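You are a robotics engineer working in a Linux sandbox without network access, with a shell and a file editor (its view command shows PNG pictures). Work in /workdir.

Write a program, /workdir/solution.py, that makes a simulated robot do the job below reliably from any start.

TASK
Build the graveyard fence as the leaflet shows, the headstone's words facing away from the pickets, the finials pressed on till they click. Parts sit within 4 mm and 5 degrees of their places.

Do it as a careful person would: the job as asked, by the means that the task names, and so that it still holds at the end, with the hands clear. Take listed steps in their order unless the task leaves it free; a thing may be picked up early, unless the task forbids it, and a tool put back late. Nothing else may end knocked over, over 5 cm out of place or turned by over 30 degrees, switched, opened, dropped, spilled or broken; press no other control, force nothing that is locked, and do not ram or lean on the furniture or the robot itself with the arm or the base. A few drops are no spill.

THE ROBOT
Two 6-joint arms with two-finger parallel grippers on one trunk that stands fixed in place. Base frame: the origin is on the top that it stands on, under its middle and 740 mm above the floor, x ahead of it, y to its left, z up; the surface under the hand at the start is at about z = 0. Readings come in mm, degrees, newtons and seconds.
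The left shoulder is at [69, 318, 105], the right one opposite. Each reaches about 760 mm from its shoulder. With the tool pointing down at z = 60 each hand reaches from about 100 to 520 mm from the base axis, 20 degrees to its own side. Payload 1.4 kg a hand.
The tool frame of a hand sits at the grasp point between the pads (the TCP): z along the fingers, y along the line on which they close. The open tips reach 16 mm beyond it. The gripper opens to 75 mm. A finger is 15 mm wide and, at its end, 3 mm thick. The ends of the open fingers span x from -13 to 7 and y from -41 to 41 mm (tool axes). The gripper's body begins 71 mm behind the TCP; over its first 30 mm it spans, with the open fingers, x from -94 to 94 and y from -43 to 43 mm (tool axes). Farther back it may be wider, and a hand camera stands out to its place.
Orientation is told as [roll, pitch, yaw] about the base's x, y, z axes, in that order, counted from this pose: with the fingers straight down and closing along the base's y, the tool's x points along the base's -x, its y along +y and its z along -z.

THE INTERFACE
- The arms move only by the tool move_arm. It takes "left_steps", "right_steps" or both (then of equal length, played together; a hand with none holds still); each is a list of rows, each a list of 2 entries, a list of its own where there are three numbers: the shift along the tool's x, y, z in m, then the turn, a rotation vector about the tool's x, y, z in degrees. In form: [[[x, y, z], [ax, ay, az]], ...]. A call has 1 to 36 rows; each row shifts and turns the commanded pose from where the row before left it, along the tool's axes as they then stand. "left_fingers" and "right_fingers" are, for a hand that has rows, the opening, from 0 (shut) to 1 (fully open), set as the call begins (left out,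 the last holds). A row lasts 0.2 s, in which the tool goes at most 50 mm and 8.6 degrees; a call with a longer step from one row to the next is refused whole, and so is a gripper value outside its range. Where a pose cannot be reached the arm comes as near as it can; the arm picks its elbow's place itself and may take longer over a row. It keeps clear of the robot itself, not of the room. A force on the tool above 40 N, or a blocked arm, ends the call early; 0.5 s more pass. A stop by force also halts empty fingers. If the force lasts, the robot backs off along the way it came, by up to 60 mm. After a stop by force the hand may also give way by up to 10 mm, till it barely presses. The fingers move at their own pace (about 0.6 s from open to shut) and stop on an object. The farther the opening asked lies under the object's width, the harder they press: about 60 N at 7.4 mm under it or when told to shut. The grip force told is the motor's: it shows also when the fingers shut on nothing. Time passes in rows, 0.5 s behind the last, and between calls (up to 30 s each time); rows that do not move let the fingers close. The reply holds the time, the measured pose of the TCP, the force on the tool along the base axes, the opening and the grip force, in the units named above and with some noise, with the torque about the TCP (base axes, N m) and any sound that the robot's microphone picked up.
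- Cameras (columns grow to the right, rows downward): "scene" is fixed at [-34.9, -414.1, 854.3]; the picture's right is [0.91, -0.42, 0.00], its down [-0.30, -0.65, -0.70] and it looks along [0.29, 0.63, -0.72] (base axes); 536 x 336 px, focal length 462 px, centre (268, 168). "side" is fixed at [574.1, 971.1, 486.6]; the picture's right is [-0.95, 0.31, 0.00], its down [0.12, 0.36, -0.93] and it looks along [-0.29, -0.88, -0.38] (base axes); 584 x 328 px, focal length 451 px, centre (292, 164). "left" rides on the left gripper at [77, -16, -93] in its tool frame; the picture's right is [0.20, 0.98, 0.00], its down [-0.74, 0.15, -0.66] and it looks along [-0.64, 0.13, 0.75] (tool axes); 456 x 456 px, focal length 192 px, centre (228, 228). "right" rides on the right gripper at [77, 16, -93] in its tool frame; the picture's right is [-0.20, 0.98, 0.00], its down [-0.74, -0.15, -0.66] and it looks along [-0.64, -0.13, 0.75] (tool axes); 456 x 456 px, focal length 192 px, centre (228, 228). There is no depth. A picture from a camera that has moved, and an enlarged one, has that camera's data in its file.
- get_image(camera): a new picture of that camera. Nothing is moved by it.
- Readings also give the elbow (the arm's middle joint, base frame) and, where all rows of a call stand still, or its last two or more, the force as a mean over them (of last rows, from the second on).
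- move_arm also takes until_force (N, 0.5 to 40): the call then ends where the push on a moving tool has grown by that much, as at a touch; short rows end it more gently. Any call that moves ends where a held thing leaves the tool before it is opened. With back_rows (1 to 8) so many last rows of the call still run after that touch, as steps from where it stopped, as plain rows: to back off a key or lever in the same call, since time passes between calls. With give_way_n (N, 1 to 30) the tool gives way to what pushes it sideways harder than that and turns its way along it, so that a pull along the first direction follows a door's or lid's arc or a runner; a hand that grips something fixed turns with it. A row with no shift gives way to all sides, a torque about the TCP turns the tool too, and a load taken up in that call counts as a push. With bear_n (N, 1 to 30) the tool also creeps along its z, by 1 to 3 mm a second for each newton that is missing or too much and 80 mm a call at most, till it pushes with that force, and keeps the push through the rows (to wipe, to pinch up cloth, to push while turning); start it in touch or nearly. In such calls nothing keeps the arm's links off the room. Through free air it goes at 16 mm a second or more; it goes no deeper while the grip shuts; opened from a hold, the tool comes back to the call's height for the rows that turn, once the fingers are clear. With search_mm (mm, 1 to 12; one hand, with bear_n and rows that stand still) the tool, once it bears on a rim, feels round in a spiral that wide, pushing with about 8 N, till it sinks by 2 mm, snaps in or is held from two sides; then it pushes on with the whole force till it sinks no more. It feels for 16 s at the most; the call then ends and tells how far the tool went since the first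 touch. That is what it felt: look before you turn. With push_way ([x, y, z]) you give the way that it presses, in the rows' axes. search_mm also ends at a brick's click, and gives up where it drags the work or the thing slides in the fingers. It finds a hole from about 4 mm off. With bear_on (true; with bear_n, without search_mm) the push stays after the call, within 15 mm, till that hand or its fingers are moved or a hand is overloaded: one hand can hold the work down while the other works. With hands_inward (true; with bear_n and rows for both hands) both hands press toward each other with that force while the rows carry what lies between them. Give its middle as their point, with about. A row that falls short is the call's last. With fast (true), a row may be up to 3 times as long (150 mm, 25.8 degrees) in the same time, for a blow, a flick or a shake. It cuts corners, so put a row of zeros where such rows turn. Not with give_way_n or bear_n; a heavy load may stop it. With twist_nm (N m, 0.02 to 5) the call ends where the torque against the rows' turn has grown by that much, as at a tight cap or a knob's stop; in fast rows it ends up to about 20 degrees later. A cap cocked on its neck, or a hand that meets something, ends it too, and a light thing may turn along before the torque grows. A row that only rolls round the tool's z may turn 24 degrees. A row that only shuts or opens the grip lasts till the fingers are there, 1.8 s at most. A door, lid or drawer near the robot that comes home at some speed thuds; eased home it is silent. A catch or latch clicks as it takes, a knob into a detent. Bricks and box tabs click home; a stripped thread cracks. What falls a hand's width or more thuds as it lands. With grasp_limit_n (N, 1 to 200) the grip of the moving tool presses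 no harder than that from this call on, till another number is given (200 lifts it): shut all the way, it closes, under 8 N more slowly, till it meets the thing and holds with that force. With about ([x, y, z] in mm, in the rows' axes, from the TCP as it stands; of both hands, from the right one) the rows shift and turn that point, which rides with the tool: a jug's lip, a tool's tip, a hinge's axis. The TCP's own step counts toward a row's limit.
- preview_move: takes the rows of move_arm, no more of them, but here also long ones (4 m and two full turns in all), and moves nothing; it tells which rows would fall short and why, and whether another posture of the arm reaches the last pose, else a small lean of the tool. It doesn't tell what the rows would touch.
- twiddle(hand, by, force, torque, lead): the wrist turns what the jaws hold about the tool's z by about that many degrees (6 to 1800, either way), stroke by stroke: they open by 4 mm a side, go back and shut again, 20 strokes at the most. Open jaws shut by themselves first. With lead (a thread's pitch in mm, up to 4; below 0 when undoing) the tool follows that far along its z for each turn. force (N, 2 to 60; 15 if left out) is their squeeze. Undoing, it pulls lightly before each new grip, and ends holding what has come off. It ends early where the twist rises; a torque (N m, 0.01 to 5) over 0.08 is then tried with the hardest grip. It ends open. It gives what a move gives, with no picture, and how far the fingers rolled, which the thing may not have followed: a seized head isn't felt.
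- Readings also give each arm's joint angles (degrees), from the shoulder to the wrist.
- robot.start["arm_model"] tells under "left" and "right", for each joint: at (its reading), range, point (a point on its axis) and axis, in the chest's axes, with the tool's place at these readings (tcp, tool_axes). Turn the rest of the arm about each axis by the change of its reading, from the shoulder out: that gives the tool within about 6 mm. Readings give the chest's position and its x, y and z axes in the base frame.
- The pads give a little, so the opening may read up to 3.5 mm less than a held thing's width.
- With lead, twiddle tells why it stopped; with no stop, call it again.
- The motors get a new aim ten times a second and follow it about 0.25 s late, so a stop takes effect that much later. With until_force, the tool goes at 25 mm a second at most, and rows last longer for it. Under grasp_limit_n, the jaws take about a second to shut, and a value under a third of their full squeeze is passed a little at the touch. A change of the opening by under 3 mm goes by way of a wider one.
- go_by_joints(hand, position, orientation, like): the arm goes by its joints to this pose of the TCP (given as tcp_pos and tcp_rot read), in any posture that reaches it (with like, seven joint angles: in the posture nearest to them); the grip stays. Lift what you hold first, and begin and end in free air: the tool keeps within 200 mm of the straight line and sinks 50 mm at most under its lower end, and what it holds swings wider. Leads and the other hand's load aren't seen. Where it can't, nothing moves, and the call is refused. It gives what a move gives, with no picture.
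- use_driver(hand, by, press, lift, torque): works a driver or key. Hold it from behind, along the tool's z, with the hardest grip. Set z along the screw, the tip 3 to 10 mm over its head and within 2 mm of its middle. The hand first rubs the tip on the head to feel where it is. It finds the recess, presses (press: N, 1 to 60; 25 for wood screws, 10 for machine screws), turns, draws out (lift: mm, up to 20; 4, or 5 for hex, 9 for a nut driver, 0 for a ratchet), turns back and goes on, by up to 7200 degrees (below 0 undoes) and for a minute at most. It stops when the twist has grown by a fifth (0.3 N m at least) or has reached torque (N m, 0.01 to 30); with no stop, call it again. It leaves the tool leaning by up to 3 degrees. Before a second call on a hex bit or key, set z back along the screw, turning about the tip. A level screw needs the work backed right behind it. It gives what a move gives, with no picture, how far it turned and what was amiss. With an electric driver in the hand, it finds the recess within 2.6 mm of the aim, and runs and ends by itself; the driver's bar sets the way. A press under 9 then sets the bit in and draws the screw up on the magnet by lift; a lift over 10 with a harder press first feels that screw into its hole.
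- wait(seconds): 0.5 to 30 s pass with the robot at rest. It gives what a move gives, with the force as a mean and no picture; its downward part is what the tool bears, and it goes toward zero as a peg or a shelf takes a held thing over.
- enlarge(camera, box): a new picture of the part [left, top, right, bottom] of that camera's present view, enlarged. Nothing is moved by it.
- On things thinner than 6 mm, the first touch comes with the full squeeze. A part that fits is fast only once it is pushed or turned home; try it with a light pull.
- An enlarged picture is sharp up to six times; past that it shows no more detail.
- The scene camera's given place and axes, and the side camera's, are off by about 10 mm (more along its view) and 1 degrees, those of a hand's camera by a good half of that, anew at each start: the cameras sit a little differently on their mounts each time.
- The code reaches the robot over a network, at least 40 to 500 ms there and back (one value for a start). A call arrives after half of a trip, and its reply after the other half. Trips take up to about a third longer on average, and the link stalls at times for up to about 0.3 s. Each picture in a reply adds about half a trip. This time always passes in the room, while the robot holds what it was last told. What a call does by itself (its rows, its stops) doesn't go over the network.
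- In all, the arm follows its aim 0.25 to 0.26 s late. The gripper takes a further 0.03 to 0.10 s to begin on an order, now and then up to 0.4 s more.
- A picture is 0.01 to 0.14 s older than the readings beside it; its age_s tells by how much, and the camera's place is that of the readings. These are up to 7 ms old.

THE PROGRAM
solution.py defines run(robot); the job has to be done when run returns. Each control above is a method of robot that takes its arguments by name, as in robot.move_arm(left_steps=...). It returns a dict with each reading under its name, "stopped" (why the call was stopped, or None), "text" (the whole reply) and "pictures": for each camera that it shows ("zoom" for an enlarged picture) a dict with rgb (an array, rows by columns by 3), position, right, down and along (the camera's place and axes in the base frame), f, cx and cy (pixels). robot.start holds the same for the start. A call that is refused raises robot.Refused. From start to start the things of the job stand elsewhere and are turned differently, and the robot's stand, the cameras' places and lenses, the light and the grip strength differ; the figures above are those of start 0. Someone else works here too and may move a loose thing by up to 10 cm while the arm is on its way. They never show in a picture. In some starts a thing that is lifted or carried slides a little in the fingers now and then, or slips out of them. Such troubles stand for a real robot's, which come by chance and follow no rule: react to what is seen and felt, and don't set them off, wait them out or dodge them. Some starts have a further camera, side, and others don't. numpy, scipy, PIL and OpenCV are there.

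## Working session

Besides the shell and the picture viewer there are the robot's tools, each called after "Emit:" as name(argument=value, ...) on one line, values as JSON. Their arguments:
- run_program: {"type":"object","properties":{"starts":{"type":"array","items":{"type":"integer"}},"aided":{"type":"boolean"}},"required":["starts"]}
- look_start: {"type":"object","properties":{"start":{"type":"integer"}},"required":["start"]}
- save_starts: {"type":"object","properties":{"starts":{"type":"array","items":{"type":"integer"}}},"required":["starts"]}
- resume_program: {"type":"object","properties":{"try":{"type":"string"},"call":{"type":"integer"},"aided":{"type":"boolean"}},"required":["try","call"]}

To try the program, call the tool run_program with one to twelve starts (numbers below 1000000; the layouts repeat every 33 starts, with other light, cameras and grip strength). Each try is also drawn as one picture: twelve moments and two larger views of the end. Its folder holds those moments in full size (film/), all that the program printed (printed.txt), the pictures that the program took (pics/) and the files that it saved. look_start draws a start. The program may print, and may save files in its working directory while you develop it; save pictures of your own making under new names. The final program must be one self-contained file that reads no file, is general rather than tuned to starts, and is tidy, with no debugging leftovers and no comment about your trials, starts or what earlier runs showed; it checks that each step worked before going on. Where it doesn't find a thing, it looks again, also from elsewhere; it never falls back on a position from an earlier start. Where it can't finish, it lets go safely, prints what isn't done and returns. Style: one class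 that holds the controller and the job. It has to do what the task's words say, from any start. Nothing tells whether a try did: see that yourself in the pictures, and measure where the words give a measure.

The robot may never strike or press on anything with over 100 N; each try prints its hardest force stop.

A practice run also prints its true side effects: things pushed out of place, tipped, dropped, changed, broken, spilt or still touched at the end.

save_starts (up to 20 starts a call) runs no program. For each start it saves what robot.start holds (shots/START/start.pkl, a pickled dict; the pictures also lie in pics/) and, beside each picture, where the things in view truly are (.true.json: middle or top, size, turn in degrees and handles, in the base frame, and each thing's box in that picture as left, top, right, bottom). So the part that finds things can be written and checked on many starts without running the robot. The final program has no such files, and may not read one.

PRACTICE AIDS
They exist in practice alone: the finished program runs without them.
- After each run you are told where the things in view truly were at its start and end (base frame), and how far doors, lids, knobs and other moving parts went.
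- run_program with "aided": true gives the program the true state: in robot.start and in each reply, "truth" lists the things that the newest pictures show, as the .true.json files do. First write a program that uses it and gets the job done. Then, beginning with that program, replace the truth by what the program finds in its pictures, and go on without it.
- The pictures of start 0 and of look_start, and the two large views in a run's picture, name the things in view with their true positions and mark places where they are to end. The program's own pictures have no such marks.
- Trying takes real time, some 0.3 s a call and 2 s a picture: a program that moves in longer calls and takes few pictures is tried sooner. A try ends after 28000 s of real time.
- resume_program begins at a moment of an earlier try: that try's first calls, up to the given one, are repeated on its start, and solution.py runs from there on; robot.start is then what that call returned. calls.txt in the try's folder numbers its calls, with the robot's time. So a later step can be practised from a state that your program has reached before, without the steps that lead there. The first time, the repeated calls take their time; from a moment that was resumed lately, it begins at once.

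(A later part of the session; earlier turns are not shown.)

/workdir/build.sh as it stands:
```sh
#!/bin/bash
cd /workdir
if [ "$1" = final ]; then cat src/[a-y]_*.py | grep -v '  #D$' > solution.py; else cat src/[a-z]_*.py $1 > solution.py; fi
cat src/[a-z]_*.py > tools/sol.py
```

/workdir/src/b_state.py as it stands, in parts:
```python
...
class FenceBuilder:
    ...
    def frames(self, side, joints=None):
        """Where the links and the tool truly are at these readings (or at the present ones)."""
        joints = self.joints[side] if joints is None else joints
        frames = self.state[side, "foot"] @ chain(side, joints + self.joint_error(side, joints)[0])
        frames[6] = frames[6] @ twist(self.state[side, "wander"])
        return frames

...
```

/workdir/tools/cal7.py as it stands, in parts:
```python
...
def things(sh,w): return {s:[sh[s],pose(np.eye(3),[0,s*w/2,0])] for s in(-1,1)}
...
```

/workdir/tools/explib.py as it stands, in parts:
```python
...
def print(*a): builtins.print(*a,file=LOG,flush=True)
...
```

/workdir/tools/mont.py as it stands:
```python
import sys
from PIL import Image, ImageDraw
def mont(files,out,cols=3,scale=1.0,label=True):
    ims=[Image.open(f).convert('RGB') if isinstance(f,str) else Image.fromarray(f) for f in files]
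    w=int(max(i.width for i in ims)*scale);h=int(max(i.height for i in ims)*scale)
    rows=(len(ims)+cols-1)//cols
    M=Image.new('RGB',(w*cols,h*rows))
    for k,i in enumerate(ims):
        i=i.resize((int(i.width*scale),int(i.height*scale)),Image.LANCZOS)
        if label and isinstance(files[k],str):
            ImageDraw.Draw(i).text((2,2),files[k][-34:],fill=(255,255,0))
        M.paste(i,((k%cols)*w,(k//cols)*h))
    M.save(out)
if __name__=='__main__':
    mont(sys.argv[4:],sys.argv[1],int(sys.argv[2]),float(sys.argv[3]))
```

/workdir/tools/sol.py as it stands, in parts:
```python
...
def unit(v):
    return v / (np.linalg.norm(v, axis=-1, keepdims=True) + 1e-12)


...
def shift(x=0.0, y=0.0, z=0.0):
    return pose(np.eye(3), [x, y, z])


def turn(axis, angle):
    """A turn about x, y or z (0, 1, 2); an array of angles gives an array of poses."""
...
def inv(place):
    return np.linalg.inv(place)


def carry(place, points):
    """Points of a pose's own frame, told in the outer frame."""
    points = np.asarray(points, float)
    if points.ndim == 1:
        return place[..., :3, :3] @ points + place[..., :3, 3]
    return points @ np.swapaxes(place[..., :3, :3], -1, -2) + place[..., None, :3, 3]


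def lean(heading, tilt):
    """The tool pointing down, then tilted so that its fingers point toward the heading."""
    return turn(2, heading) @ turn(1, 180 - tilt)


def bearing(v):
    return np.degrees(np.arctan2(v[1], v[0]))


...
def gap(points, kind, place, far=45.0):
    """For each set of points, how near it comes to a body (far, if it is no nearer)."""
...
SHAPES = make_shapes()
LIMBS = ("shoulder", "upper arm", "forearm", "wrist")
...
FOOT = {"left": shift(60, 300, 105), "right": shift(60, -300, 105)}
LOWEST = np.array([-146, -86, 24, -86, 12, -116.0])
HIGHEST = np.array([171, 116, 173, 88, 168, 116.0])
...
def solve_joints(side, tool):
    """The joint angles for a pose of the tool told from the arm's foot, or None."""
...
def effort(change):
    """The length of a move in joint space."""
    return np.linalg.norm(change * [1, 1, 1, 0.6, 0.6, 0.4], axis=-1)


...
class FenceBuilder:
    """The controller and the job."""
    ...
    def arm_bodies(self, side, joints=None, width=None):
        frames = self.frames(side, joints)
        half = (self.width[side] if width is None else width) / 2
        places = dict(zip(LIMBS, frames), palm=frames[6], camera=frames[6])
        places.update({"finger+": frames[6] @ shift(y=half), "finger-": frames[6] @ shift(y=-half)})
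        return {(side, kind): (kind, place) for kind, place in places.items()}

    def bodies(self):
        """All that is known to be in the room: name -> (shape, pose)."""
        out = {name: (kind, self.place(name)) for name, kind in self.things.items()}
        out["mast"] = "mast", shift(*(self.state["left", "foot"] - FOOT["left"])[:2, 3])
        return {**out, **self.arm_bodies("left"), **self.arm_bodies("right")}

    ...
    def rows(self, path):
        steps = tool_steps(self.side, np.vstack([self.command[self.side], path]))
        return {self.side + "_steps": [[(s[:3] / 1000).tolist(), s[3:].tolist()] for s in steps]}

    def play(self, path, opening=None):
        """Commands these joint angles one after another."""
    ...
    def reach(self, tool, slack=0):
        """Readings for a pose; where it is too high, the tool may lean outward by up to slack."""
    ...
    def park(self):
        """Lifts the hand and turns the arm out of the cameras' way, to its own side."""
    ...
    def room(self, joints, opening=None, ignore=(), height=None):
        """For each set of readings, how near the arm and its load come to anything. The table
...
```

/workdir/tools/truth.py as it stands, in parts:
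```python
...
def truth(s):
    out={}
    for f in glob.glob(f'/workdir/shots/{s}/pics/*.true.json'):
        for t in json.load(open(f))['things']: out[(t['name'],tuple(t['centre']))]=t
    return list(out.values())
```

```bash
cd /workdir; ls runs; ls runs/* | head -50; cat tools/lg.sh tools/sum.sh tools/resume.sh tools/ed.py; cat tools/t8.py
```

```text
002_start1
003_start0
005_start2
006_start11
006_start2
007_start11
008_start11
009_start2
010_start2
011_start2
012_start0
012_start14
012_start3
012_start5
runs/002_start1:
pics

runs/003_start0:
calls.txt
film
film.png
pics
printed.txt
solution.py

runs/005_start2:
calls.txt
film
film.png
log.pkl
pics
printed.txt
solution.py

runs/006_start11:
calls.txt
film
film.png
log.pkl
pics
printed.txt
solution.py

runs/006_start2:
calls.txt
film
film.png
log.pkl
pics
printed.txt
solution.py

runs/007_start11:
calls.txt
dbg.txt
film
film.png
log.pkl
pics
printed.txt
solution.py

runs/008_start11:
calls.txt
#!/bin/bash
# compact log: lg.sh run [from-pattern]
sed -E 's/ +/ /g; s/\[ /[/g; s/ \]/]/g; s/\. / /g; s/\.\]/]/g; s/^\[([0-9]+) [0-9]+s [0-9]+r\]/\1/' /workdir/runs/$1*/dbg.txt | sed -n "/${2:-.}/,\$p"
#!/bin/bash
for d in /workdir/runs/$1*; do n=$(basename $d); echo "## $n $(tail -1 $d/dbg.txt | cut -d']' -f1) ok: $(grep -c OFFSET $d/dbg.txt)"; sed -E 's/ +/ /g; s/\[ /[/g; s/ \]/]/g; s/\. / /g; s/\.\]/]/g; s/^\[([0-9]+) [0-9]+s [0-9]+r\]/\1/' $d/dbg.txt | grep -E "MISHAP|RELOCATE|!!|END|SLID" | grep -v "{'heard': 'snap'}" | cut -c1-${2:-170} | head -${3:-14}; done
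#!/bin/bash
# resume.sh run call [python statement]
f=$(ls /workdir/runs/$1*/ck_$(printf %04d $2).pkl)
cat > /tmp/res.py <<EOT
def run(robot):
    b = FenceBuilder.__new__(FenceBuilder); b.__dict__.update(pickle.load(open("$f", "rb")))
    b.robot, b.reply = _Counter(robot), robot.start; _N[1] = $2
    $3
    b.assemble()
EOT
/workdir/build.sh /tmp/res.py
import glob
def rep(old,new,count=1):
    hits=[f for f in sorted(glob.glob('/workdir/src/*.py')) if old in open(f).read()]
    assert len(hits)==1,(hits,old[:90])
    s=open(hits[0]).read(); assert count==0 or s.count(old)==count,(s.count(old),old[:90])
    open(hits[0],'w').write(s.replace(old,new))
def method(name,new):
    """replace a whole method"""
    import re
    for f in sorted(glob.glob('/workdir/src/[b-y]*.py')):
        s=open(f).read();m=re.search(r'^    def '+name+r'\(.*?(?=^    def |^    # ----|^    @|^def |\Z)',s,re.S|re.M)
        if m:
            tail='\n\n\n' if s[m.end():].startswith('def ') else '\n\n'
            open(f,'w').write(s[:m.start()]+(new.strip('\n')+tail if new.strip() else '')+s[m.end():]);return
    raise KeyError(name)
import os; os.environ['OMP_NUM_THREADS']=os.environ['OPENBLAS_NUM_THREADS']='1'
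from sol import *
import sys
from truth import truth
for s in map(int,sys.argv[1:]):
    class R: start=pickle.load(open(f'../shots/{s}/start.pkl','rb'))
    b=FenceBuilder(R);sc=[];b.note=lambda *a:sc.append(a[2]);t0=time.time();T=truth(s)
    b.joints['right']=np.array([-55,0,90,60,90,0.])
    ys=[t['centre'][1] for t in T if 'picket' in t['name']];by=(min(ys)+max(ys))/2
    b.put('base',shift(256,by-205),[0]*6);b.put('block',shift(250,by),[0]*6);b.put('holder',shift(330,by-410),[0]*6);b.put('stone',shift(330,by-410,6),[0]*6)
    for n,x,y in zip(PICKETS,(278,278,222,222),(-28,28,-28,28)): b.put(n,shift(x,by+y,6),[0]*6)
    k=0
    for t in T:
        P=shift(*t['centre'][:2])@turn(2,t['yaw']+90)
        if t['name']=='finial' and k<4: b.put(f'finial {k}',P,[0]*6);k+=1
        if 'rail' in t['name']: b.put('rail',P,[0]*6)
        if t['name']=='fence leaflet': b.put('leaflet 0',P,[0]*6)
    b.read_leaflet();out=[];b.note=lambda *a:0
    for n in ['rail']+FINIALS:
        if n not in b.things: continue
        f=b.foresee(n,b.state[n]);o=f"{f:.0f}"
        if f<EASY[b.things[n]]-7:
            o+=f"({n}{b.state[n][:2,3].round()}"
            q=b.joints['left'];b.joints['left']=np.array([-75,-10,90,60,90,0.]);keep=dict(b.state)
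            for late in (0,1):
                if late:
                    for m in list(b.seats)[:6 if n!='rail' else 5]: b.state[m]=b.seat(m)
                Ps=list(islice(b.free_places(n),3))
                for side in HAND:
                    b.side=side
                    pl=[(p[0],p[1]['cost'],P) for P in Ps for p in b.plans(n,P,20)[:1]]
                    if pl: p=max(pl,key=lambda p:p[0]);o+=f" {'late-'*late}{side[0]}:{p[0]:.0f}/c{p[1]:.0f}"
                b.side='left'
            b.state=keep;b.joints['left']=q;o+=")"
        out.append(o)
    print(s,round(by),f'{time.time()-t0:.0f}s',*out,flush=True)
```

```bash
cd /workdir; tools/lg.sh 012_start14 | cut -c1-220; cat runs/012_start14/printed.txt | tail -20
```

```text
0 look [1] ['left'] finger+:0.85/71 finger-:0.96/76
0 look [2] ['right'] finger+:0.94/69 finger-:0.92/78
3 rated base [(0.68, 0.63, 0.89, 178, 279, 309), (0.68, 0.58, 0.92, 185, 273, 303), (0.68, 0.58, 0.94, 187, 267, 303), (0.53, 0.79, 0.9, 10, 557, 19), (0.5, 0.49, 0.67, 172, 273, 303)]
3 found base scene 0.68 [278.7 309 -0 0 -0 0.1]
3 rated block [(0.78, 0.8, 1.0, 72, 272, 514), (0.77, 0.8, 0.99, 67, 272, 514), (0.77, 0.8, 0.99, 70, 270, 515), (0.77, 0.8, 0.99, 68, 274, 514), (0.76, 0.77, 0.98, 66, 273, 513)]
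3 found block scene 0.78 [271.7 513.8 -0 -0 -0 0.1]
3 rated filled-holder [(0.69, 0.77, 1.0, 28, 355, 102), (0.68, 0.75, 0.97, 30, 353, 105), (0.66, 0.73, 0.97, 30, 351, 103), (0.6, 0.63, 0.93, 30, 351, 106)]
3 found filled-holder scene 0.69 [354.6 102.4 -0 0 0 3]
3 rated rail [(0.66, 0.7, 0.97, 32, 368, 332), (0.63, 0.72, 0.91, 32, 360, 335), (0.59, 0.59, 0.94, 32, 366, 333), (0.41, 0.62, 0.57, 28, 360, 337), (0.41, 0.6, 0.62, 26, 366, 334)]
3 found rail scene 0.66 [367.8 332.4 -0 0 0 168.4]
3 rated leaflet [(0.87, 0.96, 1.0, 83, 562, 403), (0.87, 0.96, 1.0, 83, 562, 403), (0.87, 0.96, 1.0, 83, 562, 404), (0.87, 0.96, 1.0, 83, 562, 403), (0.81, 0.84, 0.97, 106, 639, -245)]
3 found leaflet 0 scene 0.87 [561.6 403.8 4.6 0.3 3 -5.4]
3 found leaflet 1 scene 0.81 [641 -245.6 4.3 -0 2.8 0.2]
4 look [3] ['side'] base:0.75/277 block:0.85/137 filled-holder:0.74/88 rail:0.79/184
5 look [4] ['scene'] base:0.88/135 block:0.95/64 rail:0.67/18
5 rated tall []
5 rated short []
6 look [5] ['side'] base:0.79/578 block:0.65/81 filled-holder:1.00/18 rail:0.75/316
6 rated tall [(0.53, 0.61, 0.64, 116, 300, 484)]
6 rated short [(0.52, 0.56, 0.71, 78, 244, 484)]
6 travel [-60.5 -10.1 91.6 77.8 78.2 -29.9] 1
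9 look [6] ['left'] base:0.86/146 block:0.90/163 rail:0.96/199
9 rated tall [(0.85, 0.95, 0.97, 77, 300, 541), (0.83, 0.94, 0.96, 72, 301, 485), (0.49, 0.61, 0.6, 83, 244, 541)]
9 found tall 0 left 0.85 [300 541.5 6.2 -0 -0.2 0.4]
9 found tall 1 left 0.83 [301.1 485.4 6.2 -0 -0.1 0.7]
9 rated short [(0.78, 0.89, 0.92, 64, 244, 541), (0.68, 0.8, 0.81, 59, 245, 485)]
9 found short 0 left 0.78 [244.1 541.3 6.1 0 -0.2 1.6]
9 found short 1 left 0.68 [244.8 484.9 6.1 0 -0.2 1.1]
9 travel [4.6 -28.4 116.8 82.6 77.8 -71.6] 1
12 look [7] ['left'] base:0.86/485 filled-holder:0.88/132 rail:1.00/226
12 travel [-21.3 -0.5 96 77.7 94.6 55.6] 1
15 look [8] ['left'] base:0.83/453 block:0.88/94 rail:1.00/169 tall0:1.00/23 tall1:0.93/14
15 travel [12.3 -30.1 117 81.3 108.5 65.6] 1
18 look [9] ['left'] base:0.82/500 block:0.96/54 rail:0.99/237 tall0:1.00/33 tall1:1.00/37
19 look [10] ['scene'] base:0.97/31 filled-holder:1.00/45
19 rated finial [(0.38, 0.6, 0.59, 22, 12, -65)]
20 look [11] ['scene'] filled-holder:1.00/28
20 rated finial []
21 look [12] ['scene'] base:0.93/456 block:0.99/97 filled-holder:0.97/38 rail:1.00/209 tall1:0.91/69 short0:0.97/37 short1:0.86/56
21 rated finial []
22 look [13] ['scene'] base:0.92/291 filled-holder:1.00/45 rail:1.00/229 tall0:1.00/12 tall1:0.91/45
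22 rated finial []
23 look [14] ['scene'] base:0.93/398 block:0.99/149 rail:0.99/143 tall0:0.95/73 tall1:0.91/67 short0:0.95/42 short1:0.88/56
23 rated finial [(0.59, 0.54, 0.93, 44, 200, 436), (0.59, 0.55, 0.93, 44, 200, 436)]
24 look [15] ['scene'] base:0.91/301 block:1.00/154 rail:1.00/226 tall0:0.97/74 tall1:0.93/67 short0:1.00/43 short1:0.93/58
24 rated finial []
25 look [16] ['side'] 
25 rated finial [(0.74, 0.75, 0.96, 78, 207, 32)]
25 found finial 0 side 0.74 [206.7 31.6 -0 0 -0 -0.2]
26 look [17] ['side'] filled-holder:0.89/88
26 rated finial []
27 look [18] ['side'] base:0.94/482 filled-holder:0.95/246 rail:1.00/71 tall1:0.91/67 short0:1.00/10 short1:0.93/45 finial0:1.00/55
27 rated finial [(0.75, 0.79, 0.95, 64, 211, 132), (0.74, 0.78, 0.97, 60, 211, 131)]
27 found finial 1 side 0.75 [211.4 131.7 0.1 0 0 0.5]
28 look [19] ['side'] base:0.85/184 filled-holder:0.88/271 rail:1.00/118 tall0:0.70/23 tall1:0.90/58 short1:1.00/32
28 rated finial []
29 look [20] ['side'] base:0.92/399 block:0.99/180 rail:1.00/90 tall0:0.88/64 tall1:0.92/59 short0:0.86/44 short1:0.92/51
29 rated finial [(0.67, 0.62, 0.96, 75, 200, 436), (0.66, 0.62, 0.93, 74, 200, 436)]
29 found finial 2 side 0.67 [199.7 436.5 0 0 0 0.3]
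30 look [21] ['side'] base:0.74/31 block:0.99/70 rail:1.00/205 tall0:0.88/64 tall1:0.91/69
30 rated finial []
30 travel [55.3 6.5 82.1 80.1 97.8 48] 1
33 look [22] ['left'] base:0.91/251 filled-holder:0.88/192 rail:0.98/219 finial0:0.61/51 finial1:0.84/56
33 rated finial [(0.36, 0.44, 0.61, 36, 349, -41)]
33 travel [59.8 9.1 73.9 78.2 66.3 -56.9] 1
36 look [23] ['left'] finial0:0.82/22
36 rated finial []
36 travel [-64 -13.4 99 81.4 82.5 -44.9] 2
39 look [24] ['left'] base:0.96/478 block:0.97/127 rail:0.99/210 tall0:0.99/69 tall1:0.89/64 short0:0.95/56 short1:0.97/38 finial2:0.95/40
39 rated finial []
39 travel [-113.7 -19.6 107.9 72.5 94.1 12.4] 1
42 look [25] ['left'] 
42 rated finial []
42 travel [-70.9 -0.8 92.2 58.7 81.4 -20.5] 1
45 look [26] ['left'] block:0.98/52 tall0:0.92/89 tall1:0.94/34 short0:0.85/81
45 rated finial []
45 travel [41.1 27.2 47.2 78.1 96.8 15.8] 2
48 look [27] ['left'] 
48 rated finial []
48 travel [-4.8 -15.2 108 78.5 116.5 78.7] 1
51 look [28] ['left'] base:0.87/401 block:0.96/78 rail:0.95/172 tall1:0.97/39 short0:0.90/30 short1:0.86/28 finial2:0.90/41
51 rated finial [(0.37, 0.47, 0.59, 37, 244, 322)]
51 travel [24.7 -17 102.1 82.6 84.6 -32.8] 1
54 look [29] ['left'] base:0.82/400 filled-holder:0.90/158 rail:1.00/219 finial0:0.92/39 finial1:0.84/45
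54 rated finial [(0.71, 0.72, 0.95, 60, 98, 86), (0.69, 0.72, 0.92, 59, 98, 86), (0.45, 0.62, 0.71, 21, 347, -36)]
54 found finial 3 left 0.71 [97.6 86.3 0 0 -0 0]
55 look [30] ['scene'] holder:0.95/191 stone:1.00/30
56 look [31] ['side'] holder:0.88/112 stone:0.88/116
56 travel [22.9 -1.5 91.3 72.7 69.4 -55.9] 1
59 look [32] ['left'] base:0.78/18 finial0:0.93/43 finial1:0.91/68 holder:0.85/131 stone:0.78/69
59 travel [0.1 3.1 94.1 81.2 64.1 -95.7] 1
62 look [33] ['left'] base:0.88/251 rail:1.00/100 finial0:0.97/31 finial1:0.91/47 finial3:0.93/41 holder:0.93/91 stone:0.83/48
Traceback (most recent call last):
  File "solution.py", line 1569, in run
    FenceBuilder(robot).build()
    ~~~~~~~~~~~~~~~~~~~~~~~~~^^
  File "solution.py", line 1559, in build
    self.survey()
    ~~~~~~~~~~~^^
  File "solution.py", line 977, in survey
    self.read_words()
    ~~~~~~~~~~~~~~~^^
  File "solution.py", line 953, in read_words
    raise RuntimeError("the headstone's words can't be seen")
RuntimeError: the headstone's words can't be seen
```

View /workdir/runs/012_start14/film.png

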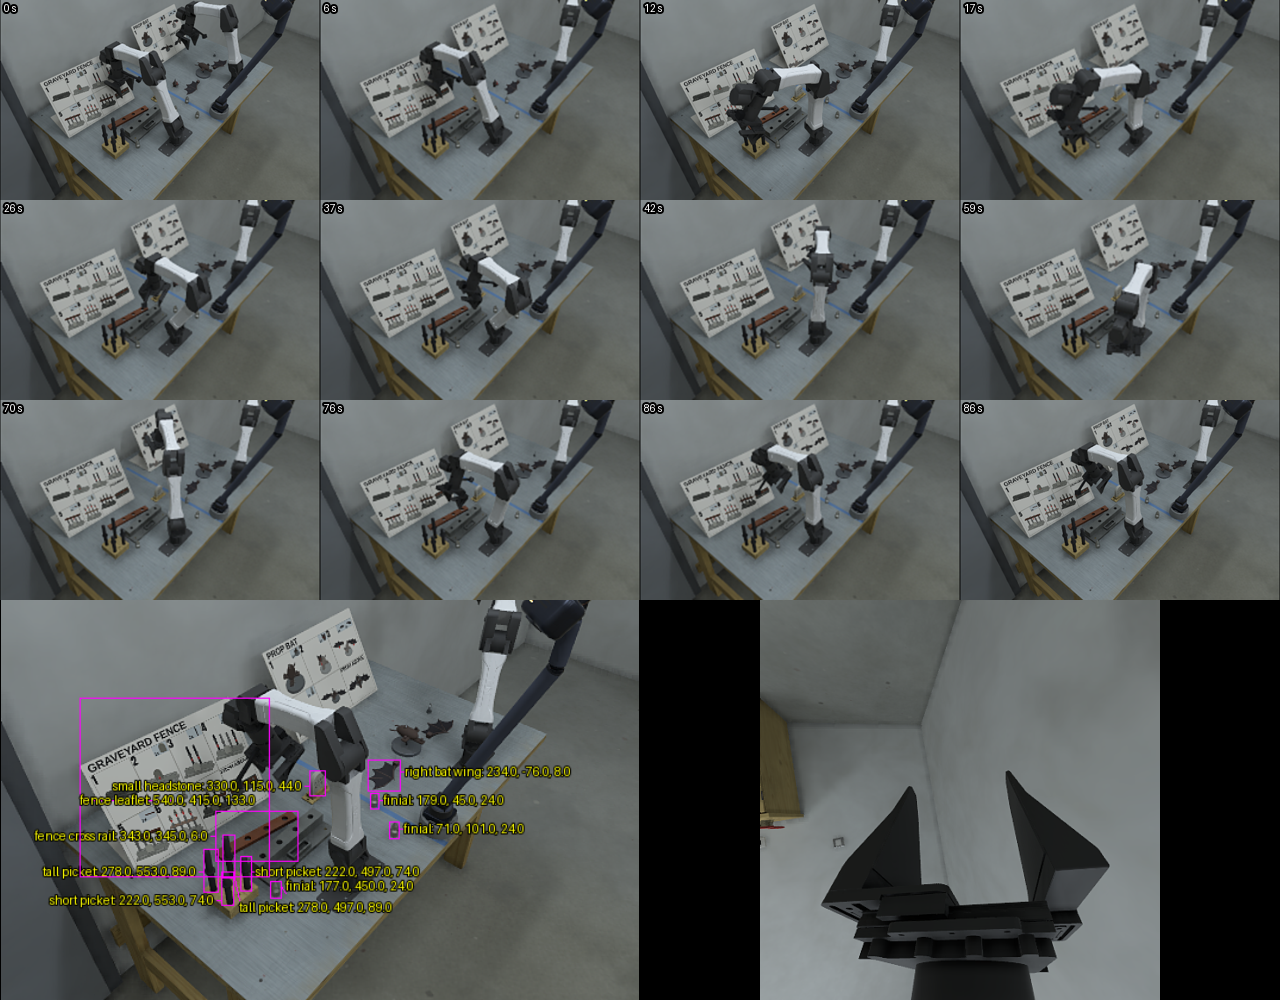

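```bash
cd /workdir; python3 tools/mont.py v/a.png 2 0.6 runs/012_start14/ov/030.jpg runs/012_start14/ov/031.jpg runs/012_start14/ov/032.jpg runs/012_start14/ov/033.jpg; tools/lg.sh 012_start5 "===== stone" | head -50 | cut -c1-260
```

```text
94 ===== stone
94 OFFSET stone [235.3 -6 0.9] False
94 plans stone [(14, np.float64(0.0)), (11, np.float64(3.0)), (10, np.float64(3.0)), (7, np.float64(6.0))]
94 travel [46.2 21.2 78.6 66.5 78 -42.7] 1
97 look [19] ['left'] finial3:0.82/11 holder:0.91/151 stone:0.83/82
98 look [20, 21] ['left', 'scene'] finial3:0.73/11 holder:0.94/370 stone:0.89/214 base:0.89/37
101 look [22] ['left'] base:1.00/14 holder:0.89/150 stone:0.94/101
102 settle 0.4 [2 -29 36 -39 -1 32] [1 -15 18 -20 -1 16]
102 grasp stone [355.7 35.8 6 0.6 0 -0.3] err [0.4 0.2 0.3 0.2 0.3 0.2] [47.2 23 89.7 53.9 78.6 -40.8]
106 look [23] ['left'] holder:0.95/174
107 look [24, 25] ['left', 'scene'] base:0.80/46 holder:0.90/428 stone:0.86/235
107 inhand [-0.1 -0.1 -1.3 -0.1 -0.8 0.7] 13.2
107 travel [28.3 -25.6 127.8 68.5 76 -59] None
107 MISHAP there is no way to set stone down 13.2 [353.5 40.7 103]
109 travel [28.3 -25.6 127.8 68.5 76 -59.1] None
109 MISHAP there is no way to set stone down 13.2 [352.4 42.7 142.9]
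110 travel [36.1 26.8 75.9 65.6 77.1 -50.6] 1
113 look [26] ['left'] base:0.81/36 finial3:0.92/63 holder:0.89/248
113 look [27] ['left'] base:0.81/36 finial3:0.92/63 holder:0.89/250 stone:0.73/111
113 look [28] ['left'] stone:0.78/108
113 line 26.4 [-0.2 -2 49.1 -3.2 -1 1.3] inhand [1.2 -0 -1.4 -0.7 -3.9 -0.1]
115 settle 2.2 [-6 -1 -46 17 -3 -15] [-2 -15 -5 -11 -2 9]
116 settle 0.1 [2 -4 4 -4 3 -2] [-1 -17 -3 -13 -0 7]
117 look [29] ['left'] base:0.79/29 finial3:0.99/73 holder:0.85/260
118 look [30, 31] ['left', 'scene'] base:0.88/48 finial3:0.92/117 holder:0.85/465 stone:0.87/239
118 line 4.0 [0.1 3.7 6 2.9 0.4 -0.4] inhand [0.7 -0.2 -1.7 -0.2 -1.2 0.3]
119 settle 4.4 [-1 -63 -35 12 -3 -2] [-2 -49 -21 -7 -2 7]
120 settle 3.8 [-2 -55 -18 -8 18 -4] [-3 -76 -30 -11 7 5]
121 settle 1.3 [-6 10 -33 13 0 -5] [-6 -71 -46 -5 7 2]
122 look [32] ['left'] base:0.89/27 finial3:1.00/73 holder:0.90/260
123 look [33, 34] ['left', 'scene'] base:0.88/48 finial3:0.94/137 holder:0.88/463 stone:0.84/240
123 line 2.2 [-1.9 -0.7 5.8 0 -0 -0.2] inhand [0.6 -0.3 -1.8 -0.2 -1.2 0.3]
124 settle 1.1 [-11 1 4 -22 -14 -13] [-12 -71 -44 -16 -0 -4]
125 look [35] ['left'] base:0.81/27 finial3:1.00/73 holder:0.89/261
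126 look [36, 37] ['left', 'scene'] base:0.87/46 finial3:0.95/130 holder:0.88/465 stone:0.83/238
126 line 1.6 [-1.6 0.1 7.6 0.2 -0 -0.1] inhand [0.6 -0.3 -1.9 -0.1 -1.2 0.4]
127 lower -2 [-1.3 -0.2 0.9 -0.1 0 -0.1] [1.5, 0.4, -1.1] 13.2
131 look [38] ['left'] base:0.81/37 finial3:0.94/66 holder:0.84/249 stone:0.84/120
132 look [39, 40] ['left', 'scene'] base:0.86/37 finial3:0.91/139 holder:0.84/421 stone:0.87/284
132 OFFSET stone [239.1 -11 0.4] False
132 plans stone [(14, np.float64(0.0)), (11, np.float64(3.0)), (10, np.float64(3.0)), (6, np.float64(6.0))]
132 travel [36.1 25.3 74.7 67.4 76.5 -51.5] 1
135 look [41] ['left'] base:0.83/35 finial3:0.94/63 holder:0.82/249 stone:0.92/117
136 look [42, 43] ['left', 'scene'] base:0.83/35 finial3:0.89/136 holder:0.82/409 stone:0.88/287
139 look [44] ['left'] base:0.83/24 finial3:1.00/74 holder:0.84/248 stone:0.92/142
140 settle 3.3 [-15 37 37 -10 -5 14] [-19 -52 -26 -21 -2 3]
141 settle 2.2 [8 37 22 -19 1 -4] [-15 -34 -15 -31 -2 1]
142 settle 1.1 [-9 33 -12 -1 -10 -6] [-19 -17 -21 -31 -7 -2]
142 grasp stone [418.8 80.8 0.6 0.1 0.1 0.7] err [-0.4 -0.7 -1.6 -0.2 -0 0.1] [36.1 25.8 86.3 55.2 76.6 -50.6]
146 look [45] ['left'] base:0.87/38 finial3:0.95/63 holder:0.82/243
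```

View /workdir/v/a.png

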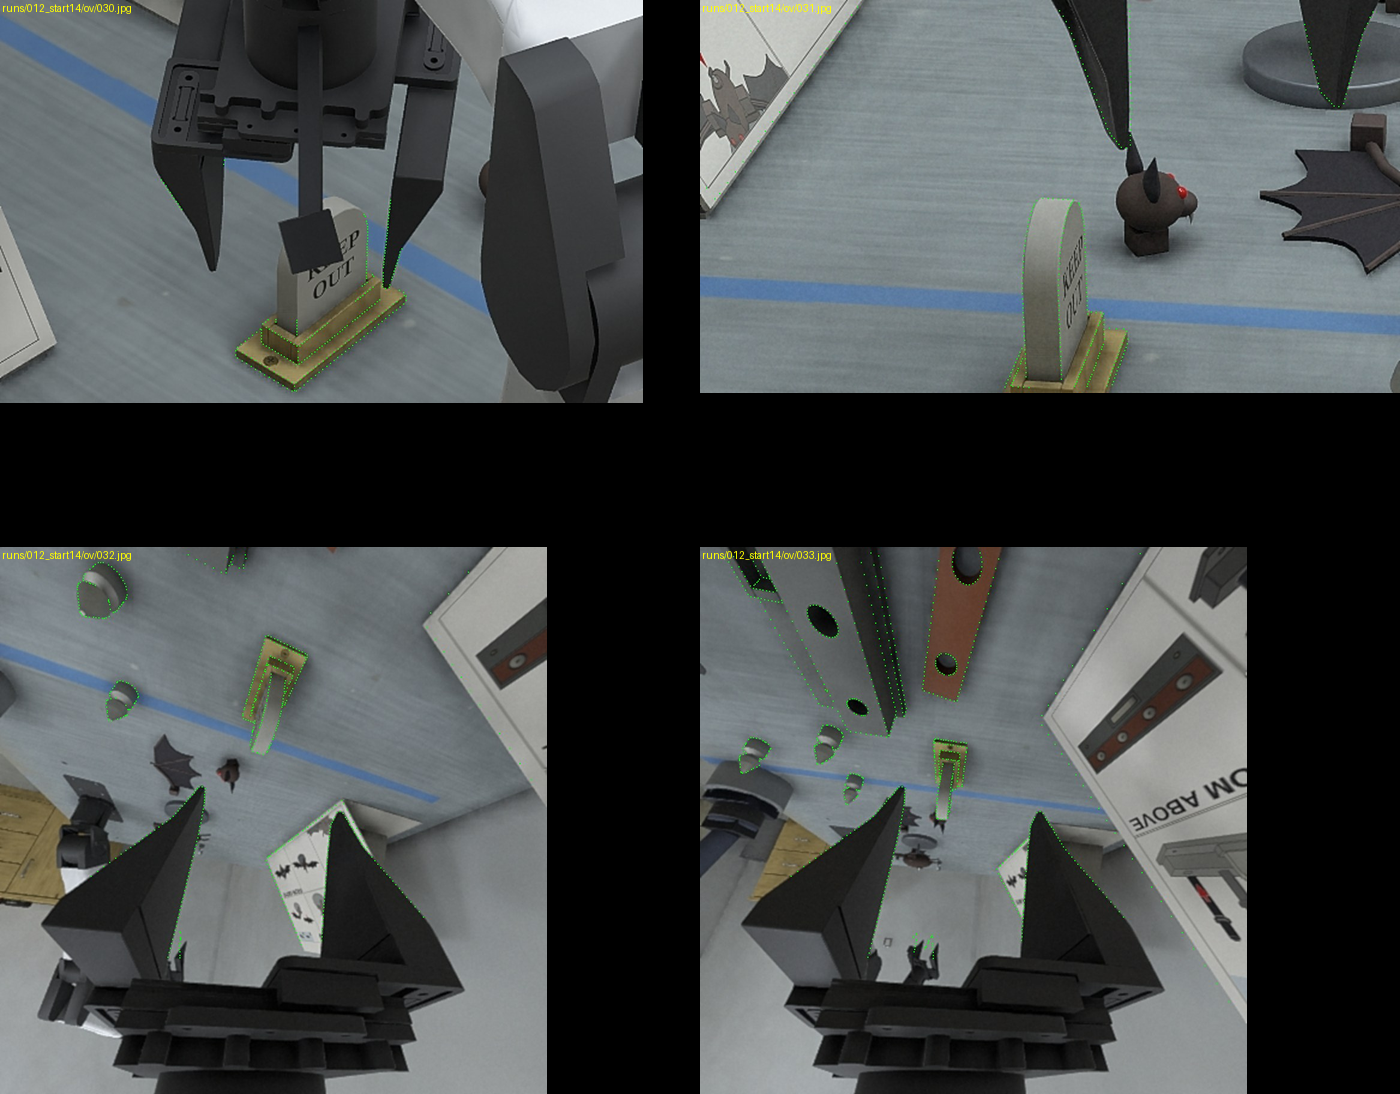

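```bash
cd /workdir; ls runs/012_start5/*.pkl; cat > tools/ck.py <<'EOF'
import os; os.environ['OMP_NUM_THREADS']=os.environ['OPENBLAS_NUM_THREADS']='1'
from sol import *
import glob
def load(run,call):
    f=glob.glob(f'/workdir/runs/{run}*/ck_{call:04d}.pkl')[0]
    b=FenceBuilder.__new__(FenceBuilder); b.__dict__.update(pickle.load(open(f,'rb'))); b.reply={'time':0}; b.note=lambda *a:print(*a)
    return b
def why(b,q,opening=None,n=4):
    own=b.arm_bodies(b.side,q,opening); out=[]
    mv={k:v for k,v in own.items() if k[1]!='shoulder'}
    if b.held: mv['held']=(b.things[b.held],own[b.side,'palm'][1]@b.state[b.held])
    st={k:v for k,v in b.bodies().items() if k not in own and k!=b.held}
    for k,(kind,P) in mv.items():
        S=carry(P,SHAPES[kind]['skin'])[None]
        T=dict(st)
        if kind not in LIMBS: T.update({x:own[x] for x in own if x[1] in('shoulder','upper arm')})
        for o,(ok,oP) in T.items(): out.append((round(float(gap(S,ok,oP,80)[0]),1),k,o))
    return sorted(out,key=lambda e:e[0])[:n]
EOF
cd tools; cat > /tmp/a.py <<'EOF'
from ck import *
b=load('012_start5',109)
g=np.array([28.3,-25.6,127.8,68.5,76,-59])
print(b.joints['left'], b.state['left','foot'][:3,3])
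for s in np.linspace(0,1,11):
    q=b.joints['left']*(1-s)+g*s
    print(round(s,1), round(effort(q-g)), b.room(q[None]), why(b,q,n=2))
EOF
PYTHONPATH=. python3 /tmp/a.py; cd ..; tools/lg.sh 012_start5 "foresee" | head -40 | cut -c1-330
```

```text
runs/012_start5/ck_0019.pkl
runs/012_start5/ck_0051.pkl
runs/012_start5/ck_0069.pkl
runs/012_start5/ck_0086.pkl
runs/012_start5/ck_0090.pkl
runs/012_start5/ck_0092.pkl
runs/012_start5/ck_0094.pkl
runs/012_start5/ck_0109.pkl
runs/012_start5/ck_0110.pkl
runs/012_start5/ck_0168.pkl
runs/012_start5/ck_0201.pkl
runs/012_start5/ck_0247.pkl
runs/012_start5/ck_0282.pkl
runs/012_start5/ck_0317.pkl
runs/012_start5/ck_0347.pkl
runs/012_start5/ck_0377.pkl
runs/012_start5/ck_0412.pkl
runs/012_start5/ck_0414.pkl
runs/012_start5/ck_0416.pkl
runs/012_start5/ck_0418.pkl
runs/012_start5/ck_0420.pkl
runs/012_start5/ck_0422.pkl
runs/012_start5/ck_0424.pkl
runs/012_start5/ck_0426.pkl
runs/012_start5/ck_0428.pkl
19 foresee finial 0 20.4
19 foresee finial 1 0.6
19 RELOCATE finial 1 right 11 [260 40 0 0 0 0]
19 travel [-81.9 -8.1 81.6 68.8 85.1 -4.1] 1
21 travel [50.3 7.8 71.7 71.9 84.8 -10] 1
24 look [13] ['right'] base:0.87/305 block:0.97/63 rail:0.93/70 tall0:1.00/12 tall1:1.00/10 short0:0.50/12 finial0:0.88/25 finial1:0.87/47 finial3:0.96/27 holder:0.51/154 stone:0.40/70
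24 travel [83 21.4 58.9 61.1 95.2 13.3] 1
27 look [14] ['right'] base:0.96/486 block:0.96/71 rail:0.96/158 tall0:0.95/44 tall1:1.00/49 short0:0.97/35 short1:1.00/39 finial1:0.83/58 holder:1.00/10
27 travel [68 30.1 51 62 76.2 -14.5] 1
30 look [15] ['right'] base:0.88/361 block:0.97/62 rail:0.98/186 tall0:0.81/26 tall1:0.97/29 short0:0.71/14 short1:1.00/19 finial1:0.92/63
30 plans finial 1 [(20, np.float64(0.4)), (19, np.float64(2.0)), (18, np.float64(2.0)), (18, np.float64(2.0))]
30 travel [79.8 37.3 65 52.8 71.1 -34.1] 1
31 preview right hand would fall short: row 25, 26, 27, 28, 29, 30, 31 (row 25: the arm would meet the robot's body; short by 4.0 mm and 0.0 degrees; no clear posture reaches the last pose from here; it does with the tool turned by [10.0, 26.0, 11.0] degrees about the base axes)
31 travel [85.8 28 82.5 33.8 102 24.9] 2
32 preview right hand would fall short: row 27, 28, 29, 30 (row 27: the arm would meet the robot's body; short by 8.0 mm and 0.0 degrees; no clear posture reaches the last pose from here)
32 travel [87.5 31.4 76.7 41.3 110.2 40.3] 2
33 preview right hand would fall short: row 28, 29, 30, 31 (row 28: the arm would meet the robot's body; short by 11.0 mm and 0.0 degrees; no clear posture reaches the last pose from here)
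33 travel [77.8 31 77.4 40.4 65.5 -33.8] 2
34 preview right hand would fall short: row 28, 29, 30, 31, 32 (row 28: the arm would meet the robot's body; short by 6.0 mm and 0.0 degrees; no clear posture reaches the last pose from here; it does with the tool turned by [-6.0, 10.0, 9.0] degrees about the base axes)
34 travel [81.7 45.7 49.5 66.3 76.5 -33.9] 1
35 preview right hand would fall short: row 24, 25, 26, 27, 28, 29, 30, 31, 32 (row 24: the arm would meet the robot's body; short by 3.0 mm and 0.0 degrees; no clear posture reaches the last pose from here; it does with the tool turned by [10.0, 27.0, 8.0] degrees about the base axes)
35 travel [88.8 36.6 67.6 52.6 116.6 57] 2
36 preview right hand would fall short: row 29, 30 (row 29: the arm would meet the robot's body; short by 19.0 mm and 0.0 degrees; no clear posture reaches the last pose from here)
36 travel [82 33.7 71.4 44.6 84.3 -4.1] 2
37 preview right hand would fall short: row 26, 27, 28, 29, 30 (row 26: the arm would meet the robot's body; short by 6.0 mm and 0.0 degrees; no clear posture reaches the last pose from here)
37 travel [85.4 37.6 64.5 53.4 104.4 40.6] None
37 travel [80.8 34.9 69.4 47.3 77.3 -18.9] 1
38 preview right hand would fall short: row 25, 26, 27, 28, 29, 30, 31 (row 25: the arm would meet the robot's body; short by 4.0 mm and 0.0 degrees; no clear posture reaches the last pose from here)
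38 travel [82 44.1 52.4 62.6 80.7 -18.9] 1
39 preview right hand would fall short: row 24, 25, 26, 27, 28, 29, 30, 31, 32 (row 24: the arm would meet the robot's body; short by 4.0 mm and 0.0 degrees; no clear posture reaches the last pose from here)
39 travel [81.1 48.6 44.2 80.1 69.4 -96.4] 2
40 preview right hand would fall short: row 30, 31 (row 30: the arm would meet the robot's body; short by 9.0 mm and 1.0 degrees; no clear posture reaches the last pose from here; it does with the tool turned by [10.0, 10.0, -3.0] degrees about the base axes)
40 travel [83.2 44.2 52.3 62.8 94.7 25.2] 1
41 preview right hand would fall short: row 25, 26, 27, 28, 29, 30, 31 (row 25: the arm would meet the robot's body; short by 4.0 mm and 0.0 degrees; no clear posture reaches the last pose from here)
41 travel [81.1 54.4 33.4 85 97.5 84] 2
44 look [16] ['right'] base:0.94/345 block:0.98/43 rail:0.94/114 tall1:1.00/41 finial0:0.95/62 finial1:0.73/55 finial3:0.88/17 holder:0.97/36
45 look [17, 18] ['right', 'scene'] base:0.94/345 block:0.98/42 rail:0.93/114 tall1:1.00/41 finial0:0.92/64 finial1:0.82/151 finial3:0.83/18 holder:0.94/36
47 settle 1.8 [18 19 -61 80 15 23] [9 10 -31 40 7 12]
48 MISHAP a pose was out of reach 46.0 [154.6 209.2 31]
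51 travel [-65.3 35.2 30.3 67.9 85 -2.4] 2Traceback (most recent call last):
  File "/tmp/a.py", line 1, in <module>
    from ck import *
  File "/workdir/tools/ck.py", line 2, in <module>
    from sol import *
  File "/workdir/tools/sol.py", line 11, in <module>
    import cv2
ModuleNotFoundError: No module named 'cv2'
```

```bash
cd /workdir/tools; echo $PYTHONPATH; cat > py <<'EOF'
#!/bin/bash
cd /workdir/tools; PYTHONPATH=/workdir/tools:$PYTHONPATH python3 "$@"
EOF
chmod +x py; ./py /tmp/a.py; cat > /tmp/b.py <<'EOF'
from ck import *
b=load('012_start5',51)
print(b.side,b.joints, b.state['left','foot'][:3,3], b.state['right','foot'][:3,3], b.state['finial 1'][:3,3])
print(why(b,b.joints['right'],46,6))
for q in ([79.8,37.3,65,52.8,71.1,-34.1],[85.8,28,82.5,33.8,102,24.9],[77.8,31,77.4,40.4,65.5,-33.8],[81.7,45.7,49.5,66.3,76.5,-33.9]):
    T=b.frames('right',np.array(q))[6]
    for dz in (0,-55):
        print(dz,why(b,b.reach(shift(z=dz)@T),46,3))
EOF
./py /tmp/b.py; sed -n 46,52p ../runs/012_start5/calls.txt | cut -c1-400
```

```text
[ 47.1  22.8  71.3  73.6  78.6 -40.9] [101.7 323.8 105.1]
0.0 77 [24.9] [(52.0, 'held', 'base'), (60.0, ('left', 'upper arm'), 'base')]
0.1 69 [26.2] [(48.0, 'held', 'base'), (59.0, ('left', 'upper arm'), 'base')]
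0.2 62 [27.] [(50.0, 'held', 'base'), (56.0, ('left', 'upper arm'), 'base')]
0.3 54 [27.2] [(51.0, 'held', 'base'), (53.0, ('left', 'upper arm'), 'base')]
0.4 46 [26.9] [(50.0, 'held', 'base'), (53.0, ('left', 'upper arm'), 'base')]
0.5 39 [26.] [(46.0, 'held', 'base'), (54.0, ('left', 'upper arm'), 'base')]
0.6 31 [24.6] [(42.0, 'held', 'base'), (51.0, ('left', 'upper arm'), 'base')]
0.7 23 [22.6] [(35.0, 'held', 'base'), (50.0, ('left', 'upper arm'), 'base')]
0.8 15 [20.1] [(26.0, 'held', 'base'), (51.0, ('left', 'upper arm'), 'finial 1')]
0.9 8 [15.8] [(15.0, 'held', 'base'), (50.0, ('left', 'upper arm'), 'finial 1')]
1.0 0 [13.5] [(13.0, 'held', 'base'), (40.0, ('left', 'camera'), ('left', 'upper arm'))]
right {'left': array([-81.5,  -8.6,  82.5,  69.2,  85.3,  -4.1]), 'right': array([81.3, 55.9, 33.9, 84.6, 97.7, 84.7])} [ 92.6 323.8 107.9] [  96.3 -274.7  107.5] [157.  210.8   0.2]
[(11.0, ('right', 'wrist'), ('left', 'upper arm')), (15.0, ('right', 'finger+'), 'finial 1'), (17.0, ('right', 'wrist'), ('left', 'forearm')), (19.0, ('right', 'finger-'), 'finial 1'), (31.0, ('right', 'camera'), ('left', 'shoulder')), (31.0, ('right', 'finger+'), ('left', 'shoulder'))]
0 [(21.0, ('right', 'finger+'), 'finial 1'), (22.0, ('right', 'finger-'), ('left', 'upper arm')), (24.0, ('right', 'finger-'), 'finial 1')]
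-55 [(10.0, ('right', 'finger+'), 'finial 1'), (12.0, ('right', 'camera'), 'base'), (12.0, ('right', 'finger-'), 'finial 1')]
0 [(18.0, ('right', 'finger+'), ('left', 'upper arm')), (21.0, ('right', 'finger+'), 'finial 1'), (21.0, ('right', 'finger+'), ('left', 'shoulder'))]
-55 [(9.0, ('right', 'finger+'), 'finial 1'), (12.0, ('right', 'finger-'), 'finial 1'), (20.0, ('right', 'finger+'), ('left', 'shoulder'))]
0 [(21.0, ('right', 'finger+'), 'finial 1'), (24.0, ('right', 'finger-'), 'finial 1'), (30.0, ('right', 'finger-'), ('left', 'upper arm'))]
-55 [(10.0, ('right', 'finger+'), 'finial 1'), (12.0, ('right', 'finger-'), 'finial 1'), (14.0, ('right', 'camera'), 'base')]
0 [(14.0, ('right', 'finger-'), ('left', 'upper arm')), (15.0, ('right', 'palm'), ('left', 'upper arm')), (16.0, ('right', 'wrist'), ('left', 'upper arm'))]
-55 [(10.0, ('right', 'finger+'), 'finial 1'), (12.0, ('right', 'finger-'), 'finial 1'), (16.0, ('right', 'finger-'), ('left', 'shoulder'))]
46 77.2 s move_arm
47 81.4 s move_arm
48 83.1 s move_arm
49 84.0 s go_by_joints
50 85.3 s move_arm
51 87.2 s move_arm
52 88.0 s preview_move
```

```bash
cd /workdir/tools; cat truth.py; cat > /tmp/c.py <<'EOF'
from truth import truth
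import numpy as np
for s in range(33):
    T=truth(s)
    ys=[t['centre'][1] for t in T if 'picket' in t['name']];by=(min(ys)+max(ys))/2
    F=[(round(t['centre'][0]),round(t['centre'][1]),round(np.hypot(t['centre'][0]-60,t['centre'][1]-300))) for t in T if t['name']=='finial']
    R=[(round(t['centre'][0]),round(t['centre'][1]),round(t['yaw'])) for t in T if 'rail' in t['name']]
    print(s,round(by-205),sorted(F,key=lambda f:f[2]),R)
EOF
./py /tmp/c.py
```

```text
import json,glob
def truth(s):
    out={}
    for f in glob.glob(f'/workdir/shots/{s}/pics/*.true.json'):
        for t in json.load(open(f))['things']: out[(t['name'],tuple(t['centre']))]=t
    return list(out.values())
0 170 [(156, 230, 119), (348, 100, 351), (229, -25, 366), (430, -66, 520)] [(383, 285, 59)]
1 220 [(84, 150, 152), (147, 6, 307), (209, 31, 308), (344, 182, 308)] [(400, 384, -78)]
2 120 [(159, 52, 267), (150, 1, 312), (419, -43, 497), (410, -132, 556)] [(377, 102, -114)]
3 120 [(140, 28, 284), (381, 77, 391), (154, -92, 403), (269, -152, 498)] [(317, 134, -90)]
4 220 [(136, 192, 132), (143, 115, 203), (113, 67, 239), (384, -18, 454)] [(365, 181, 58)]
5 220 [(130, 187, 133), (321, 260, 264), (132, 43, 267), (541, 64, 536)] [(398, 358, 96)]
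6 220 [(122, 217, 104), (112, 78, 228), (380, 210, 332), (407, -60, 500)] [(228, 524, 8)]
7 120 [(85, 97, 205), (36, 95, 206), (75, -33, 333), (221, -54, 389)] [(376, 172, 75)]
8 220 [(137, 186, 138), (44, 97, 204), (105, -29, 332), (205, -35, 365)] [(367, 234, 92)]
9 120 [(124, 123, 188), (336, 216, 288), (202, -66, 393), (72, -105, 405)] [(420, 18, 89)]
10 120 [(134, 209, 117), (400, 114, 388), (87, -103, 404), (419, -64, 511)] [(329, 146, -87)]
11 120 [(145, 149, 173), (102, 82, 222), (189, -85, 406), (240, -125, 462)] [(398, 77, 88)]
12 120 [(131, 139, 176), (350, 169, 318), (138, -52, 361), (434, -70, 526)] [(397, 318, 62)]
13 120 [(180, 250, 130), (62, 52, 248), (352, 97, 356), (162, -99, 412)] [(362, 266, -91)]
14 320 [(177, 450, 190), (71, 101, 199), (185, 145, 199), (179, 45, 281)] [(343, 345, 79)]
15 170 [(121, 161, 152), (139, 13, 298), (87, -13, 314), (409, 79, 413)] [(365, 260, -99)]
16 220 [(174, 287, 115), (146, 146, 176), (221, 45, 302), (380, 291, 320)] [(407, 14, 94)]
17 120 [(162, -32, 347), (333, -6, 410), (398, 66, 411), (75, -158, 458)] [(140, 234, 90)]
18 320 [(150, 233, 112), (140, 424, 148), (172, 175, 168), (79, 126, 175)] [(357, 343, 102)]
19 170 [(138, 181, 142), (142, 122, 196), (167, -64, 379), (431, -8, 482)] [(402, 129, 128)]
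20 320 [(161, 265, 107), (36, 115, 187), (157, 31, 286), (460, 170, 421)] [(400, 345, 52)]
21 120 [(131, 140, 175), (169, 19, 301), (400, 151, 371), (440, -12, 492)] [(372, 311, -91)]
22 170 [(136, 97, 217), (147, -69, 379), (375, 62, 395), (479, -87, 570)] [(383, 219, 105)]
23 320 [(158, 343, 107), (27, 166, 138), (111, 11, 293), (252, 30, 331)] [(391, 299, 104)]
24 120 [(306, 147, 290), (153, -23, 336), (461, -46, 530), (402, -149, 564)] [(429, 122, -106)]
25 120 [(57, 75, 225), (157, 63, 256), (385, 255, 328), (180, -67, 386)] [(326, 124, -90)]
26 120 [(165, 98, 228), (62, -96, 396), (370, -157, 552), (482, -96, 579)] [(377, 102, -47)]
27 220 [(156, 187, 148), (326, 250, 271), (123, 26, 281), (394, -76, 503)] [(353, 410, -88)]
28 120 [(128, 183, 135), (80, 145, 156), (175, 81, 247), (189, -127, 446)] [(412, 33, -97)]
29 220 [(146, 170, 156), (168, 72, 252), (401, 298, 341), (413, 66, 424)] [(325, 237, -88)]
30 170 [(114, 33, 272), (174, 10, 312), (385, 195, 342), (436, -4, 484)] [(330, 170, -90)]
31 220 [(24, 169, 136), (90, 155, 148), (423, 118, 406), (427, -15, 484)] [(339, 230, -99)]
32 120 [(78, 145, 156), (139, 69, 244), (174, -118, 433), (413, -53, 499)] [(382, 270, 113)]
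```

```bash
cd /workdir; cat > /tmp/exp.py <<'EOF'
def run(robot):
    b = FenceBuilder(robot)
    for b.side in ("right", "left"):
        b.park(); b.play([b.command[b.side]] * 2, 46)
    rng = np.random.default_rng(int(abs(robot.start["left_tcp_pos"][0]) * 10 + abs(robot.start["right_tcp_pos"][2]) * 1000))
    spots = [(156,230),(122,217),(134,209),(174,287),(150,233),(161,265),(158,343),(130,187),(24,169),(84,150),(36,95),(180,250)]
    out = []
    while len(out) < 900:
        side = b.side = "left" if rng.random() < .6 else "right"
        p = np.array(spots[rng.integers(len(spots))]) + rng.normal(0, 8, 2)
        T = shift(*p, rng.uniform(15, 90)) @ lean(rng.uniform(0, 360), rng.uniform(-30, 45)) @ turn(0, rng.uniform(-16, 16))
        q = solve_joints(side, inv(FOOT[side]) @ T)
        if q is None or (q < LOWEST + 2).any() or (q > HIGHEST - 2).any(): continue
        q0 = solve_joints(side, shift(*(unit(T[:2, 3] - FOOT[side][:2, 3]) * 300), 100) @ lean(bearing(T[:2, 3] - FOOT[side][:2, 3]), 25))
        path = np.r_[np.linspace(b.command[side], q0, 9)[1:], np.linspace(q0, q, 9)[1:]]
        try: text = robot.preview_move(**b.rows(path))["text"]
        except robot.Refused as e: text = "REF " + str(e)
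        out.append((side, q, text))
    pickle.dump((out, b.joints), open("pv.pkl", "wb"))
EOF
./build.sh /tmp/exp.py
```

```text
(no output)
```

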